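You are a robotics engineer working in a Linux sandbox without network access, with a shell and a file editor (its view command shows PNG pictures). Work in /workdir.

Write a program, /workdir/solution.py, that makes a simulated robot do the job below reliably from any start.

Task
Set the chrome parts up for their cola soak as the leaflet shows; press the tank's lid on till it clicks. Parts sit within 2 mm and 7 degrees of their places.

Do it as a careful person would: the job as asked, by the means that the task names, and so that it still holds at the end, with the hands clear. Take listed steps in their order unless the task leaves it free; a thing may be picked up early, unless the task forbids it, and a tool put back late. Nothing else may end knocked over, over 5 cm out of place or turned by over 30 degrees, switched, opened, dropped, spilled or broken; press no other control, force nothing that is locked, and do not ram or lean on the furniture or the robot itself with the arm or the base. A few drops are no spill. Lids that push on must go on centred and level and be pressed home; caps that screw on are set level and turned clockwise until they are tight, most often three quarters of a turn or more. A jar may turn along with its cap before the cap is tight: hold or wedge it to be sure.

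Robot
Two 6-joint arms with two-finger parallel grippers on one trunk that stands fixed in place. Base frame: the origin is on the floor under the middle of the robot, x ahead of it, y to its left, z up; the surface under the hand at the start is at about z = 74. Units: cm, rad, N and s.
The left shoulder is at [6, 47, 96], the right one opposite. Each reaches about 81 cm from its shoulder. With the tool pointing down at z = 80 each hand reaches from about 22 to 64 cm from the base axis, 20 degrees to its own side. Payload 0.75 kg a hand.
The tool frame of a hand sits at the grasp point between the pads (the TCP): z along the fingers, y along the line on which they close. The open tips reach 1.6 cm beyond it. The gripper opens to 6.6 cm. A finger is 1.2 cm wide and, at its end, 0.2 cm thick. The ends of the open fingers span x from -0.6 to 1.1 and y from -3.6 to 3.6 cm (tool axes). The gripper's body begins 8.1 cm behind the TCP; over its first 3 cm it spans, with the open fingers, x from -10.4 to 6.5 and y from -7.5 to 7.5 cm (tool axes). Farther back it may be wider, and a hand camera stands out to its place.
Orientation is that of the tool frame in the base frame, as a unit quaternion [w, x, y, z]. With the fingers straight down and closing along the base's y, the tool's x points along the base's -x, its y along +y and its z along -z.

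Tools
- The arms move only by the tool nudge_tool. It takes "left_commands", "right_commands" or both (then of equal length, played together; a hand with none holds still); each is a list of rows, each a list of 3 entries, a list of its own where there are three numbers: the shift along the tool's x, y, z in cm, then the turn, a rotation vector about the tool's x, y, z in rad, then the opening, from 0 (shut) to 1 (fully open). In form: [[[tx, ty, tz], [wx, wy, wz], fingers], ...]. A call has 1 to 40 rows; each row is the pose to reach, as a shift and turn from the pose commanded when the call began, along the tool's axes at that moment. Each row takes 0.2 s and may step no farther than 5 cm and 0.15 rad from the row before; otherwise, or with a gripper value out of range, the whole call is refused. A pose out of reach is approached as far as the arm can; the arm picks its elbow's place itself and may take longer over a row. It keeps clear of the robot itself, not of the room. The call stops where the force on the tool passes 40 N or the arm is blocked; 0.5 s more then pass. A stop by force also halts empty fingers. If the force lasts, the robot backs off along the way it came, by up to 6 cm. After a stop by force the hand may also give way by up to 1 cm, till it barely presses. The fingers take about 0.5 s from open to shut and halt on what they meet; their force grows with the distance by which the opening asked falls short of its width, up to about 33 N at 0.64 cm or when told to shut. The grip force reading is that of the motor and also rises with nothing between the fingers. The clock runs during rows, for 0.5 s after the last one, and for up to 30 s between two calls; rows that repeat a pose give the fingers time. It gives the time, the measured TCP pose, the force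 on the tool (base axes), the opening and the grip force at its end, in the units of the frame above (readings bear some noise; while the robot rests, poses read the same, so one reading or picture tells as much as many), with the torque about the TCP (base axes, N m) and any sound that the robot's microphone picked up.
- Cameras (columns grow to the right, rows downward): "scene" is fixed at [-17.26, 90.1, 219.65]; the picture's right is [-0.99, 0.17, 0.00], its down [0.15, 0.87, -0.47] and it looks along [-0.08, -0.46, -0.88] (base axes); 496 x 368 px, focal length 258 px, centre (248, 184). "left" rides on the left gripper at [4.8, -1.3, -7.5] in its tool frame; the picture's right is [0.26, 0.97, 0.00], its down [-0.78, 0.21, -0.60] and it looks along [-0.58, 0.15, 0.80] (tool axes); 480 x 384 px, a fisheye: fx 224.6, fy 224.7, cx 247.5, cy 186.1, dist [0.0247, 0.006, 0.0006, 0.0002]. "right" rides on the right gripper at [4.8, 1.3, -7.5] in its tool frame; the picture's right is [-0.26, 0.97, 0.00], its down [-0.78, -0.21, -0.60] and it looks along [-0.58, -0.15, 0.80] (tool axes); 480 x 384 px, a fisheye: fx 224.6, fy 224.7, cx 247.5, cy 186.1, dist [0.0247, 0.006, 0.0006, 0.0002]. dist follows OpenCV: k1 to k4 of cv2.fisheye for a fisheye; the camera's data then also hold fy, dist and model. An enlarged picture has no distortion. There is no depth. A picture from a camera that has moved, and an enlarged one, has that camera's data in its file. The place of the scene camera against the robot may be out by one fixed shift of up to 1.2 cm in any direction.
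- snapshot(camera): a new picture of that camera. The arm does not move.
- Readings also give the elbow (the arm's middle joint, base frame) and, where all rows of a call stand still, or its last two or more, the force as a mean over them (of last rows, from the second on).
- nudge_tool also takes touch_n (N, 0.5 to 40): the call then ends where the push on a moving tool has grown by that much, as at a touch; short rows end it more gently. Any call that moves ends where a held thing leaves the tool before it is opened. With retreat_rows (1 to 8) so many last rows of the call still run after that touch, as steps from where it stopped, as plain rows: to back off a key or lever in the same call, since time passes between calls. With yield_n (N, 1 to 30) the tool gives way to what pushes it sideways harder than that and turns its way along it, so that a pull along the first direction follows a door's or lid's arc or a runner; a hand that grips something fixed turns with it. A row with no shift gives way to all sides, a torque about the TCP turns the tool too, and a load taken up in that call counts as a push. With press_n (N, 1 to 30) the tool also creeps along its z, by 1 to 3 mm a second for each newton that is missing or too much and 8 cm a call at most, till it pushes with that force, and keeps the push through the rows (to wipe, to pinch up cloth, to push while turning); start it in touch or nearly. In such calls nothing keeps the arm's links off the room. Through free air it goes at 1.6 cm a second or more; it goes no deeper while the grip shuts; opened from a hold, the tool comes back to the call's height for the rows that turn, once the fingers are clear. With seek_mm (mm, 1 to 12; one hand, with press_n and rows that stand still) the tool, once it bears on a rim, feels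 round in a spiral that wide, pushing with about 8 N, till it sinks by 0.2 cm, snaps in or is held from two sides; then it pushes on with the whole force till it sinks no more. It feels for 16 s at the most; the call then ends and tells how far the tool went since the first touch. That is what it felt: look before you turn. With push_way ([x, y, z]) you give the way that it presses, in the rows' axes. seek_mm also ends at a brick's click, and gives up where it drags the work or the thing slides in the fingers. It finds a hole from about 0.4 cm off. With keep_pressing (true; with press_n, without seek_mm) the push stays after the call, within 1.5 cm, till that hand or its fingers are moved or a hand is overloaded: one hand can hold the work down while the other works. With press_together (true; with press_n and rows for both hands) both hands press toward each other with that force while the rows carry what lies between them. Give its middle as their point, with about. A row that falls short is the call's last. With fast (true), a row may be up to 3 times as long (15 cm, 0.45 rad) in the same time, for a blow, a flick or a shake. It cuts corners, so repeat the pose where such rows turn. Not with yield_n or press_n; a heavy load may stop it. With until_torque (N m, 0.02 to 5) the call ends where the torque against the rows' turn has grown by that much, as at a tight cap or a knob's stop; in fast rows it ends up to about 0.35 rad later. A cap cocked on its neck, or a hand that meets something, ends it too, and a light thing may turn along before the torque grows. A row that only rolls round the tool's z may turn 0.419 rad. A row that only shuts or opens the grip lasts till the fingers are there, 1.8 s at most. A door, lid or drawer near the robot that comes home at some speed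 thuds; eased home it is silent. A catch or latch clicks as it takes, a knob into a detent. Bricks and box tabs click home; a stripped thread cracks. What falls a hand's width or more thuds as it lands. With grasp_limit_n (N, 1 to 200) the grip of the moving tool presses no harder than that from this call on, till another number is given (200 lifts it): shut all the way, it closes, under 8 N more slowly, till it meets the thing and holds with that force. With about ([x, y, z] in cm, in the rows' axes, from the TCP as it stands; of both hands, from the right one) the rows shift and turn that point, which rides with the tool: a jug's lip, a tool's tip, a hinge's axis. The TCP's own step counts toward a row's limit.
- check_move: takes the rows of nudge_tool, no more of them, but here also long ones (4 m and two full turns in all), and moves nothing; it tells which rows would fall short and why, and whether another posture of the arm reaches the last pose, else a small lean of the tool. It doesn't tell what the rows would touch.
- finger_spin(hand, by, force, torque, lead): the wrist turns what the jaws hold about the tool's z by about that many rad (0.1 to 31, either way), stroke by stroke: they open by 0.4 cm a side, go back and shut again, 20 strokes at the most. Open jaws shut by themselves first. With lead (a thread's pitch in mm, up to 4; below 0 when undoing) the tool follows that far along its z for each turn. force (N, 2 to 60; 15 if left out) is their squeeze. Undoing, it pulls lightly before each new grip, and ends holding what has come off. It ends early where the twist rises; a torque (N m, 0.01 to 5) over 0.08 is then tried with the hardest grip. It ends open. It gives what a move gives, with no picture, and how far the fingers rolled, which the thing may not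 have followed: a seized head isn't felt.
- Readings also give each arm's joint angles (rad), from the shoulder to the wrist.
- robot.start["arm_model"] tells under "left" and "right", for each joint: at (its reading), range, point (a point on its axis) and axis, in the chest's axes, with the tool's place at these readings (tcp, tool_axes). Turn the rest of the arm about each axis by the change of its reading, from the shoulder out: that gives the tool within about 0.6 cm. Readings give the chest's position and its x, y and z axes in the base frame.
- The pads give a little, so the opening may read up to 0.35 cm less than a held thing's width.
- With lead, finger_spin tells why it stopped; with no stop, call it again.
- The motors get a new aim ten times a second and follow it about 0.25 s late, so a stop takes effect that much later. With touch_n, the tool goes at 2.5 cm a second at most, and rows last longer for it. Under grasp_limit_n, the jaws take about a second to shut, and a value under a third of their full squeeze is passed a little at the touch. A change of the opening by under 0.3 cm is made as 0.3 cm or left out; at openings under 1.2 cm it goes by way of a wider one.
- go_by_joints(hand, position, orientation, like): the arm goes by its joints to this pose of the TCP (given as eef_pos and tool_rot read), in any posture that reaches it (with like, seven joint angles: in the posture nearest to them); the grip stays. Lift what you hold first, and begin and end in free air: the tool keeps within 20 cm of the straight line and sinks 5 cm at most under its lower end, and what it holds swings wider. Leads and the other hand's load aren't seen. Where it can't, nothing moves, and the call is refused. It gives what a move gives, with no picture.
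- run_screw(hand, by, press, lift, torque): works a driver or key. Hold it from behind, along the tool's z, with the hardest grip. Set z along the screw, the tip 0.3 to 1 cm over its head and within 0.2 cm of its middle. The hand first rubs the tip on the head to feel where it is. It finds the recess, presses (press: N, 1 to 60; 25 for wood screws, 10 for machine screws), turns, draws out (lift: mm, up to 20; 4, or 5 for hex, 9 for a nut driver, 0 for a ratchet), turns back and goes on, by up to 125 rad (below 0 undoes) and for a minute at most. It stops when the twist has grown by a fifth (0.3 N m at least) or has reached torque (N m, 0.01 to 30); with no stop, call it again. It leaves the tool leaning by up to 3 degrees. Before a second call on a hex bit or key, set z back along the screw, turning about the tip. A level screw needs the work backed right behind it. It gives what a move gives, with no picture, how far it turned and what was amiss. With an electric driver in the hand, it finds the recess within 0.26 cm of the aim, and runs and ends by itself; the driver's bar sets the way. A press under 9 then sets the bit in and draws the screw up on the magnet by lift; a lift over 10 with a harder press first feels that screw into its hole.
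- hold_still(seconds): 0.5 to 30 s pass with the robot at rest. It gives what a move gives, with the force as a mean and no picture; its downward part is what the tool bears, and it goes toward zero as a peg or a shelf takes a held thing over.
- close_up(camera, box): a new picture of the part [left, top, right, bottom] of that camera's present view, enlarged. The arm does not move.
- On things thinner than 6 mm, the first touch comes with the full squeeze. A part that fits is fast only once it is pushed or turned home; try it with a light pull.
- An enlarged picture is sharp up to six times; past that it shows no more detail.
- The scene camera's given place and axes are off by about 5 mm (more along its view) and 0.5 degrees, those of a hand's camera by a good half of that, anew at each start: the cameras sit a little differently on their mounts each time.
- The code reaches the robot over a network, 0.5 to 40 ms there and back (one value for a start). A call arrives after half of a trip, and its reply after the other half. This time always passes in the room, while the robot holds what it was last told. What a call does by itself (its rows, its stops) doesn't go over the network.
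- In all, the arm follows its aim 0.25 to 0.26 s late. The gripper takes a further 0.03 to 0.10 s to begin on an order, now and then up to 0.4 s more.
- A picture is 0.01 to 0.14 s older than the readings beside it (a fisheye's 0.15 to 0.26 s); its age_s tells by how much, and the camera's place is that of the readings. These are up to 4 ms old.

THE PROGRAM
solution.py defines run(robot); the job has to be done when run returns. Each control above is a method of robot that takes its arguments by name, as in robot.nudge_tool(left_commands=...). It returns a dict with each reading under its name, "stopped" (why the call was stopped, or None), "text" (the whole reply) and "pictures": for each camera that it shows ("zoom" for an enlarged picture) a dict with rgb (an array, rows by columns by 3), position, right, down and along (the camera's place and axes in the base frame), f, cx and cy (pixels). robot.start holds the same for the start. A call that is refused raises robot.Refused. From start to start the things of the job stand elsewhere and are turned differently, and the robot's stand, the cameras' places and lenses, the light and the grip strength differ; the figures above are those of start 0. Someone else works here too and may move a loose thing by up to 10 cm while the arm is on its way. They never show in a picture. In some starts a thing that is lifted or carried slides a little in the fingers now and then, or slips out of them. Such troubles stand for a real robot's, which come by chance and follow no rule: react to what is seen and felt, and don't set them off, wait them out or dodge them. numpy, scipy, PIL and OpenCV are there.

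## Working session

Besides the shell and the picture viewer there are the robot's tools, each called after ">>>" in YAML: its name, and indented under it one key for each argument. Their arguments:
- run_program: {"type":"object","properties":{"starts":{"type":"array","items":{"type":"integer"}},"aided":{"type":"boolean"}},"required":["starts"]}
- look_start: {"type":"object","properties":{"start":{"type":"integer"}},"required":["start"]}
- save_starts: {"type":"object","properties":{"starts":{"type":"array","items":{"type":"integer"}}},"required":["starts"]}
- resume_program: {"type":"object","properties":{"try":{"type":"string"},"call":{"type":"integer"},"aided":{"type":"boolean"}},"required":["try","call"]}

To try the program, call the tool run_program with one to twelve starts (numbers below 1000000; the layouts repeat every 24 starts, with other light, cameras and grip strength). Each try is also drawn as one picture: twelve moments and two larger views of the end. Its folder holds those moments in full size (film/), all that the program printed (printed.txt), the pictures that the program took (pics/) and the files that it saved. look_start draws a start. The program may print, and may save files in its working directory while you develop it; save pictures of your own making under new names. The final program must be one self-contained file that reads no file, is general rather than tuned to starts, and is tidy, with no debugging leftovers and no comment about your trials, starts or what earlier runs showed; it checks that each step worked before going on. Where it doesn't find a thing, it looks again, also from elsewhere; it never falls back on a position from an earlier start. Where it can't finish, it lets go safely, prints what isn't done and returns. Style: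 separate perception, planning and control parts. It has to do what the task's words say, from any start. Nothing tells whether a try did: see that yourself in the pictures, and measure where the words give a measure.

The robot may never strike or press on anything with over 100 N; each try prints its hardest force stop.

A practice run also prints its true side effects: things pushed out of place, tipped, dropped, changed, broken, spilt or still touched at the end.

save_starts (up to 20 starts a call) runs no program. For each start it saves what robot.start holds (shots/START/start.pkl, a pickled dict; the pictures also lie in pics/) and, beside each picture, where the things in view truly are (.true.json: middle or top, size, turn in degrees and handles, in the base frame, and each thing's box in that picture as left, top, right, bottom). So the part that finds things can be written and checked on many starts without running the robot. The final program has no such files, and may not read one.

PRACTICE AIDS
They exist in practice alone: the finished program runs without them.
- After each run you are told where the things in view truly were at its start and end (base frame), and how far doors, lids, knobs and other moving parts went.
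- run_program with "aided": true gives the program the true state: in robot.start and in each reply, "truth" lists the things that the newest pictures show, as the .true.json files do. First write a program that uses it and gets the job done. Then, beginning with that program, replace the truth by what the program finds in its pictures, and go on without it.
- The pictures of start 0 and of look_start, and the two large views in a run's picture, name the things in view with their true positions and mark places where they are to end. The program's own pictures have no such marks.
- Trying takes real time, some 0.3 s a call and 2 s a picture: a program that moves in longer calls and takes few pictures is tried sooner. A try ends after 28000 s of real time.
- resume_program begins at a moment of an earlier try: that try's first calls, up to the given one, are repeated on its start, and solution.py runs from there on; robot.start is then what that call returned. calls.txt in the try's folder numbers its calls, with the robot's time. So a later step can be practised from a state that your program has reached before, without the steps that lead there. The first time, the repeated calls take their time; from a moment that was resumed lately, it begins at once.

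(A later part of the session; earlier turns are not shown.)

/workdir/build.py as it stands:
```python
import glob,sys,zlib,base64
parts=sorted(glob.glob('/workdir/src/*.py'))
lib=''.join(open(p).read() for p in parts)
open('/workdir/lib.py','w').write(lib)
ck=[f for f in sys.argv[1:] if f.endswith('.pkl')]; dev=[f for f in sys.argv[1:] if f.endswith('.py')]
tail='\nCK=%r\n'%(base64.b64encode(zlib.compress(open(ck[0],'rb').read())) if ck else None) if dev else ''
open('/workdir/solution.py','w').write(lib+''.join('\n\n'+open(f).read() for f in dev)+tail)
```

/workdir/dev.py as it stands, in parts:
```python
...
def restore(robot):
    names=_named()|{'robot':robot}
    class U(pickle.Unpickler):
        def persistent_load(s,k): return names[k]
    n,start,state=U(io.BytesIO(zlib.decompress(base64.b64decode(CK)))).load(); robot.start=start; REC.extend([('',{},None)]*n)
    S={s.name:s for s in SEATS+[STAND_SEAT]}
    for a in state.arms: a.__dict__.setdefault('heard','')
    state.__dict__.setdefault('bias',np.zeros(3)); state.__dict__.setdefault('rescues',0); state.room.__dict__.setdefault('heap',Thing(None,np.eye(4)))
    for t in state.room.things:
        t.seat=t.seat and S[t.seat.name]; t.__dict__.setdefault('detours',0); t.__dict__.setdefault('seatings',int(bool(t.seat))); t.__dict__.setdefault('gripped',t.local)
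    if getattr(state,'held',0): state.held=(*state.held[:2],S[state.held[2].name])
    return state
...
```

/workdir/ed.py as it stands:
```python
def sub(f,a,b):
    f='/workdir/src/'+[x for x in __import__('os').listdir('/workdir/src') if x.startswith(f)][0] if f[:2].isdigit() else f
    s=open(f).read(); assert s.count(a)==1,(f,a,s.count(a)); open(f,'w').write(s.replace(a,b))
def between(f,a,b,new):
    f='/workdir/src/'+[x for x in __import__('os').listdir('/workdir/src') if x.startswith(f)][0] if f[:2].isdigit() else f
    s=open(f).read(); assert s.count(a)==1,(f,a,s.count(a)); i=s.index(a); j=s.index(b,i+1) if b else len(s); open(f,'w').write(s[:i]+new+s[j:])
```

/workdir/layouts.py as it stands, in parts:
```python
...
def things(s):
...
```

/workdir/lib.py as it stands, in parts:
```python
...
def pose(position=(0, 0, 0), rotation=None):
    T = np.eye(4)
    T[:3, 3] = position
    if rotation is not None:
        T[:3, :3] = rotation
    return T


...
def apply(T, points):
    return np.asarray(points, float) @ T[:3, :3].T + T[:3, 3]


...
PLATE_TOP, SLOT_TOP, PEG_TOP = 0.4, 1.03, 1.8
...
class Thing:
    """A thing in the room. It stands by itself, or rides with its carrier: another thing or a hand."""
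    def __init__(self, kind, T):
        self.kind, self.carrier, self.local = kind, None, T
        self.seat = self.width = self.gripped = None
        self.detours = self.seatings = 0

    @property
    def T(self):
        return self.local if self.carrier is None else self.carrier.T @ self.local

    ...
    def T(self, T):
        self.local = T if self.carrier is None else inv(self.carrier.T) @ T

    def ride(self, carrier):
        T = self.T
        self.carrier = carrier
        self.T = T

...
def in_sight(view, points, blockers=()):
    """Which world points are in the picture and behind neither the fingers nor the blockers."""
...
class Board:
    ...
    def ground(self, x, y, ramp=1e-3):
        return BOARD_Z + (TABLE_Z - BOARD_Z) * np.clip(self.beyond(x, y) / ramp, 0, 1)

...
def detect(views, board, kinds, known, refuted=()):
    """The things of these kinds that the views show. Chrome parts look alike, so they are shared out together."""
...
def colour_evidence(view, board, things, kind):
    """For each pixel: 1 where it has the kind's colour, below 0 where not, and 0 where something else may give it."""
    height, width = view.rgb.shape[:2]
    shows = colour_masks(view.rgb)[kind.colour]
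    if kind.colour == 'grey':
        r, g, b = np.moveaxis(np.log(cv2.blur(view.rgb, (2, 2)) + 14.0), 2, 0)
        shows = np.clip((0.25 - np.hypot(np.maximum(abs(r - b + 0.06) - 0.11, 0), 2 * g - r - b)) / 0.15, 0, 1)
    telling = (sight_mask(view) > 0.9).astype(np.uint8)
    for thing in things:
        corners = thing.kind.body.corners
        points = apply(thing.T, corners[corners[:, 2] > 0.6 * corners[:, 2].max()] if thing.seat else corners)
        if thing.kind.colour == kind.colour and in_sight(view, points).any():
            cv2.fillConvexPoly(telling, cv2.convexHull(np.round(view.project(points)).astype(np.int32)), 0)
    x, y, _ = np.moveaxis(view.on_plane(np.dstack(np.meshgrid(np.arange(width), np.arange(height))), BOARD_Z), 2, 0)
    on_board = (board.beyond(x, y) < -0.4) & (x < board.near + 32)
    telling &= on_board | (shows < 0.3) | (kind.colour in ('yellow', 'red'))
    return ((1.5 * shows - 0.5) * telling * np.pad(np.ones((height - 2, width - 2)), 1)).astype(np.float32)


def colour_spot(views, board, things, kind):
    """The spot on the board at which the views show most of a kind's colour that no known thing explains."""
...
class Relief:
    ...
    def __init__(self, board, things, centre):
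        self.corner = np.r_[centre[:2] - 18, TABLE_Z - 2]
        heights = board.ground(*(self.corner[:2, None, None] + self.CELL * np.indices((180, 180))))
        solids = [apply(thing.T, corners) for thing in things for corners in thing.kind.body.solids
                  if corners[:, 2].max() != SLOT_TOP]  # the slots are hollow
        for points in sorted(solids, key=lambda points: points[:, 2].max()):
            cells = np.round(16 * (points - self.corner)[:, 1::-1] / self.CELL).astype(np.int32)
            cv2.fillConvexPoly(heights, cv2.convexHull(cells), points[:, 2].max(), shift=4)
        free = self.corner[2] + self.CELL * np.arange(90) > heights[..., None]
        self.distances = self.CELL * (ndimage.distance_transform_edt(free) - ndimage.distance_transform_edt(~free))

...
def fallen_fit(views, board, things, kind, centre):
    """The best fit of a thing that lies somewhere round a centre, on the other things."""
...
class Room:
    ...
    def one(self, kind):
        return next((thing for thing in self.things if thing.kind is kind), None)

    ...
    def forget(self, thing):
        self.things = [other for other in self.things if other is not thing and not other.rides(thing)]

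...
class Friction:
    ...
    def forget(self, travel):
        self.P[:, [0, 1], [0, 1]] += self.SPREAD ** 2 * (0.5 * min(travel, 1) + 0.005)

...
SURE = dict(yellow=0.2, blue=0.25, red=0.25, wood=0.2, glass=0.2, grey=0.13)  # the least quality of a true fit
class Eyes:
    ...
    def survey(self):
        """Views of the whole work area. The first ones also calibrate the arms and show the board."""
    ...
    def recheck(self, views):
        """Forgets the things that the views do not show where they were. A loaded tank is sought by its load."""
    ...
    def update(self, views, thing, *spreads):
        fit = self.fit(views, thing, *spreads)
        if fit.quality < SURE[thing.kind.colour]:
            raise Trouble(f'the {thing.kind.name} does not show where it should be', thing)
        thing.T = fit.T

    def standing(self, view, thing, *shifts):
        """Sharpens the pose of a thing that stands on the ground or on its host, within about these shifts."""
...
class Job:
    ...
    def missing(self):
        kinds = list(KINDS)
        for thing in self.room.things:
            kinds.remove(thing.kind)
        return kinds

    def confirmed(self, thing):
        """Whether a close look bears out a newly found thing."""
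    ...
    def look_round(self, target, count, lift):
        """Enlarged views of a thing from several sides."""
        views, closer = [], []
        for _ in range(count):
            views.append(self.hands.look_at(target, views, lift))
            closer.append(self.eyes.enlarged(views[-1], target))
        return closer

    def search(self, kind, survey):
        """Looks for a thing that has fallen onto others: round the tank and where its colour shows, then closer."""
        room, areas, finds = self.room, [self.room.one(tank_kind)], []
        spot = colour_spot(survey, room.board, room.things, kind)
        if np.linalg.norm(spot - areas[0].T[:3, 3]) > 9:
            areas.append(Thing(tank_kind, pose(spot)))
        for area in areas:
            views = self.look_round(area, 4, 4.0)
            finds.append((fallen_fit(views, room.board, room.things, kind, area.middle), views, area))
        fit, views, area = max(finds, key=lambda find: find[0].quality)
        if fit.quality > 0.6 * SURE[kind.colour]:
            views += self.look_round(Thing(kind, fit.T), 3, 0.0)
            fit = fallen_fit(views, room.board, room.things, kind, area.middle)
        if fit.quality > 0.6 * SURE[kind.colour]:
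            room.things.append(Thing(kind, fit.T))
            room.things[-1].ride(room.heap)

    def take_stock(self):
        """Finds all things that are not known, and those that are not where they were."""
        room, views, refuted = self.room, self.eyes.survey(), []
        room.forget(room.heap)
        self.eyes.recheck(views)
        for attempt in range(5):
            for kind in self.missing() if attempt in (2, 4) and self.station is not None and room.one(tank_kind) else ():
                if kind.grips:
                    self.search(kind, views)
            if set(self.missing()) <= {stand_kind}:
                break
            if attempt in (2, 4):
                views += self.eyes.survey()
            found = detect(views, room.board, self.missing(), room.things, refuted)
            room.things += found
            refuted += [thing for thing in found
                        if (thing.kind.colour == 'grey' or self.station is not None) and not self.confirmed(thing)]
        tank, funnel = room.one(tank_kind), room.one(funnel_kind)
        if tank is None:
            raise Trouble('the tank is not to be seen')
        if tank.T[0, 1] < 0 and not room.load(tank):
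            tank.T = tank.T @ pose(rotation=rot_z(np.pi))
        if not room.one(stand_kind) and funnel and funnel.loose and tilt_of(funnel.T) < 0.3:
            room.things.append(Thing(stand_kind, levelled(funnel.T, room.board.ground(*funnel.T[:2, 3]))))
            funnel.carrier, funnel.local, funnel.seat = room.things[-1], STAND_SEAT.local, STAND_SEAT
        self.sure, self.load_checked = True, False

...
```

```bash
cd /workdir && cat > e2.py <<'EOF'
from ed import *
between('47','        heights = board.ground(*(self.corner','        free = self.corner[2]','''        x, y = self.corner[:2, None, None] + self.CELL * np.indices((180, 180))
        heights = board.ground(x, y)
        solids = [apply(thing.T, corners) for thing in things for corners in thing.kind.body.solids
                  if corners[:, 2].max() != SLOT_TOP]  # the slots are hollow
        for points in solids:
            cells = np.round(16 * (points - self.corner)[:, 1::-1] / self.CELL).astype(np.int32)
            covered = cv2.fillConvexPoly(np.zeros(x.shape, np.uint8), cv2.convexHull(cells), 1, shift=4)
            tops = [-(a * x + b * y + d) / c for a, b, c, d in ConvexHull(points).equations if c > 0.1]
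            heights = np.maximum(heights, covered * np.min(tops, 0))
''')
sub('47','''        if thing.kind.colour == kind.colour and in_sight(view, points).any():''','''        alike = thing.kind.colour == kind.colour or (thing.kind.colour, kind.colour) == ('wood', 'grey')
        if alike and in_sight(view, points).any():''')
sub('75','''        thing.T = fit.T

    def standing''','''        thing.T, thing.quality = fit.T, fit.quality

    def standing''')
sub('25','''        self.detours = self.seatings = 0
''','''        self.detours = self.seatings = self.quality = 0
''')
between('90','    def search(self, kind, survey):','    def take_stock','''    def search(self, kind, survey, rival=None):
        """Looks for a thing that has fallen onto others: round the tank and where its colour shows, then closer.

        rival is a doubtful find on the ground; it stands if no better one turns up."""
        room, areas, finds = self.room, [self.room.one(tank_kind)], []
        others = [thing for thing in room.things if thing is not rival]
        spot = colour_spot(survey, room.board, others, kind)
        if np.linalg.norm(spot - areas[0].T[:3, 3]) > 9:
            areas.append(Thing(tank_kind, pose(spot)))
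        for area in areas:
            views = self.look_round(area, 4, 4.0)
            finds.append((fallen_fit(views, room.board, others, kind, area.middle), views, area))
        fit, views, area = max(finds, key=lambda find: find[0].quality)
        if fit.quality > 0.6 * SURE[kind.colour]:
            views += self.look_round(Thing(kind, fit.T), 3, 0.0)
            fit = fallen_fit(views, room.board, others, kind, area.middle)
        if fit.quality > (rival.quality if rival else 0.6 * SURE[kind.colour]):
            room.things = others + [Thing(kind, fit.T)]
            room.things[-1].ride(room.heap)

''')
between('90','    def take_stock(self):','''        tank, funnel = room.one''','''    def take_stock(self):
        """Finds all things that are not known, and those that are not where they were."""
        room, views, refuted = self.room, self.eyes.survey(), []
        room.forget(room.heap)
        self.eyes.recheck(views)
        for attempt in range(5):
            at_work = self.station is not None and room.one(tank_kind)
            for kind in self.missing():
                if at_work and kind.grips and attempt in (2, 4):
                    self.search(kind, views)
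            if set(self.missing()) <= {stand_kind}:
                break
            if attempt in (2, 4):
                views += self.eyes.survey()
            found = detect(views, room.board, self.missing(), room.things, refuted)
            room.things += found
            for thing in found:
                if (thing.kind.colour == 'grey' or self.station is not None) and not self.confirmed(thing):
                    refuted.append(thing)
                elif at_work and thing.kind.colour == 'grey' and thing.quality < 0.22:
                    self.search(thing.kind, views, thing)
''')
sub('dev.py',"t.__dict__.setdefault('detours',0);","t.__dict__.setdefault('detours',0); t.__dict__.setdefault('quality',0);")
EOF
python3 e2.py && python3 build.py && python3 q44.py runs/039_start103/fallen{1294,1332,1455,1579,408,1027}.pkl runs/039_start104/fallen{1349,1370}.pkl runs/039_start102/fallen{1685,1725}.pkl; for f in runs/03[56]*/log.txt; do awk '/take_stock/{s=1} s&&/ fit (rim|grille|bumper) /{printf "%s ",$4} /STOCK/{s=0}' $f; done
```

```text
039_start103/1294 bumper 4 11s 0.278 err [-0.13  0.22 -0.05] x [ 0.35 -0.81  0.47] tilt 32 (34, None)
039_start103/1332 bumper 7 18s 0.304 err [-0.15  0.25  0.01] x [-0.35  0.82 -0.45] tilt 31 (34, None)
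039_start103/1455 bumper 7 19s 0.327 err [-0.14  0.24 -0.  ] x [-0.35  0.82 -0.46] tilt 32 (34, None)
039_start103/1579 bumper 7 19s 0.332 err [-0.16  0.25  0.01] x [ 0.34 -0.81  0.47] tilt 32 (34, None)
039_start103/408 rim 4 10s 0.000 err [ -3.38 -19.64   1.33] x [ 0.91 -0.03  0.42] tilt 61 (90, None)
039_start103/1027 grille 4 11s 0.000 err [ -6.27 -19.42  -0.01] x [-0.96 -0.27  0.07] tilt 28 (21, None)
039_start104/1349 grille 4 11s 0.113 err [ 0.02  0.1  -0.02] x [ 0.21 -0.98  0.01] tilt 16 (15, None)
039_start104/1370 grille 4 10s 0.000 err [-10.44 -24.4    1.43] x [ 0.33 -0.24 -0.91] tilt 77 (15, None)
039_start102/1685 funnel 4 10s 0.264 err [-0.82 -0.44  0.4 ] x [-0.4  -0.71  0.58] tilt 44 (27, None)
039_start102/1725 funnel 7 18s 0.289 err [-0.28  0.19  0.31] x [0.79 0.6  0.15] tilt 33 (27, None)
q0.78 q0.63 q0.56 q0.39 q0.71 q0.49 q0.57 q0.50 q0.75 q0.67 q0.58 q0.54 q0.89 q0.86 q0.76 q0.74 q0.54 q0.77 q0.57 q0.61 q0.43 q0.74 q0.85 q0.80 q0.56 q0.53 q0.83 q0.75 q0.71 q0.55 q0.64 q0.65 q0.65 q0.77 q0.48 q0.87 q0.72 q0.30 q0.54 q0.62 q0.65 q0.70 q0.58 q0.89 q0.77 q0.59 q0.57 q0.93 q0.58 q0.74 q0.55 q0.91 q0.79 q0.60 q0.52 q0.47 q0.58 q0.59 q0.31 q0.32 q0.48 q0.49 q0.20 q0.21 q0.57 q0.58 q0.32 q0.33 q0.48 q0.48 q0.21 q0.21 q0.58 q0.59 q0.32 q0.32 q0.48 q0.48 q0.20 q0.21 q0.58 q0.59 q0.32 q0.32 q0.48 q0.48 q0.19 q0.20 q0.58 q0.59 q0.32 q0.32 q0.48 q0.49 q0.20 q0.21 q0.59 q0.60 q0.31 q0.32 q0.48 q0.48 q0.20 q0.21 q0.57 q0.58 q0.32 q0.32 q0.47 q0.47 q0.21 q0.22 q0.57 q0.58 q0.31 q0.32 q0.47 q0.49 q0.21 q0.22 q0.58 q0.59 q0.31 q0.32 q0.49 q0.49 q0.19 q0.20 q0.59 q0.60 q0.32 q0.32 q0.47 q0.47 q0.20 q0.21 q0.58 q0.59 q0.32 q0.32 q0.48 q0.47 q0.20 q0.21 q0.62 q0.59 q0.45 q0.60 q0.74 q0.71 q0.63 q0.46 q0.90 q0.68 q0.61 q0.60 q0.42 
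```

```bash
cd /workdir && sed -i "s/thing.quality < 0.22:/thing.quality < 0.28:/" src/90_job.py && python3 build.py dev.py t_a.py && cat res.py
```

```text
# short summary of runs: troubles from the dev logs
import sys,re
for d in sys.argv[1:]:
    L=open(d+'/log.txt').read().split('\n')
    print(d[5:],'|',' ; '.join(l[:l.index(']')+1]+l[l.index(']')+1:].replace('TROUBLE Trouble','')[:70] for l in L if 'TROUBLE' in l or 'REFUSED' in l or 'force' in l),'| anchor fails',sum('anchor False' in l for l in L),'| inserts',sum('] insert' in l for l in L),'heights',sum('] height' in l for l in L),'centre',sum('centre_rack' in l for l in L))
```

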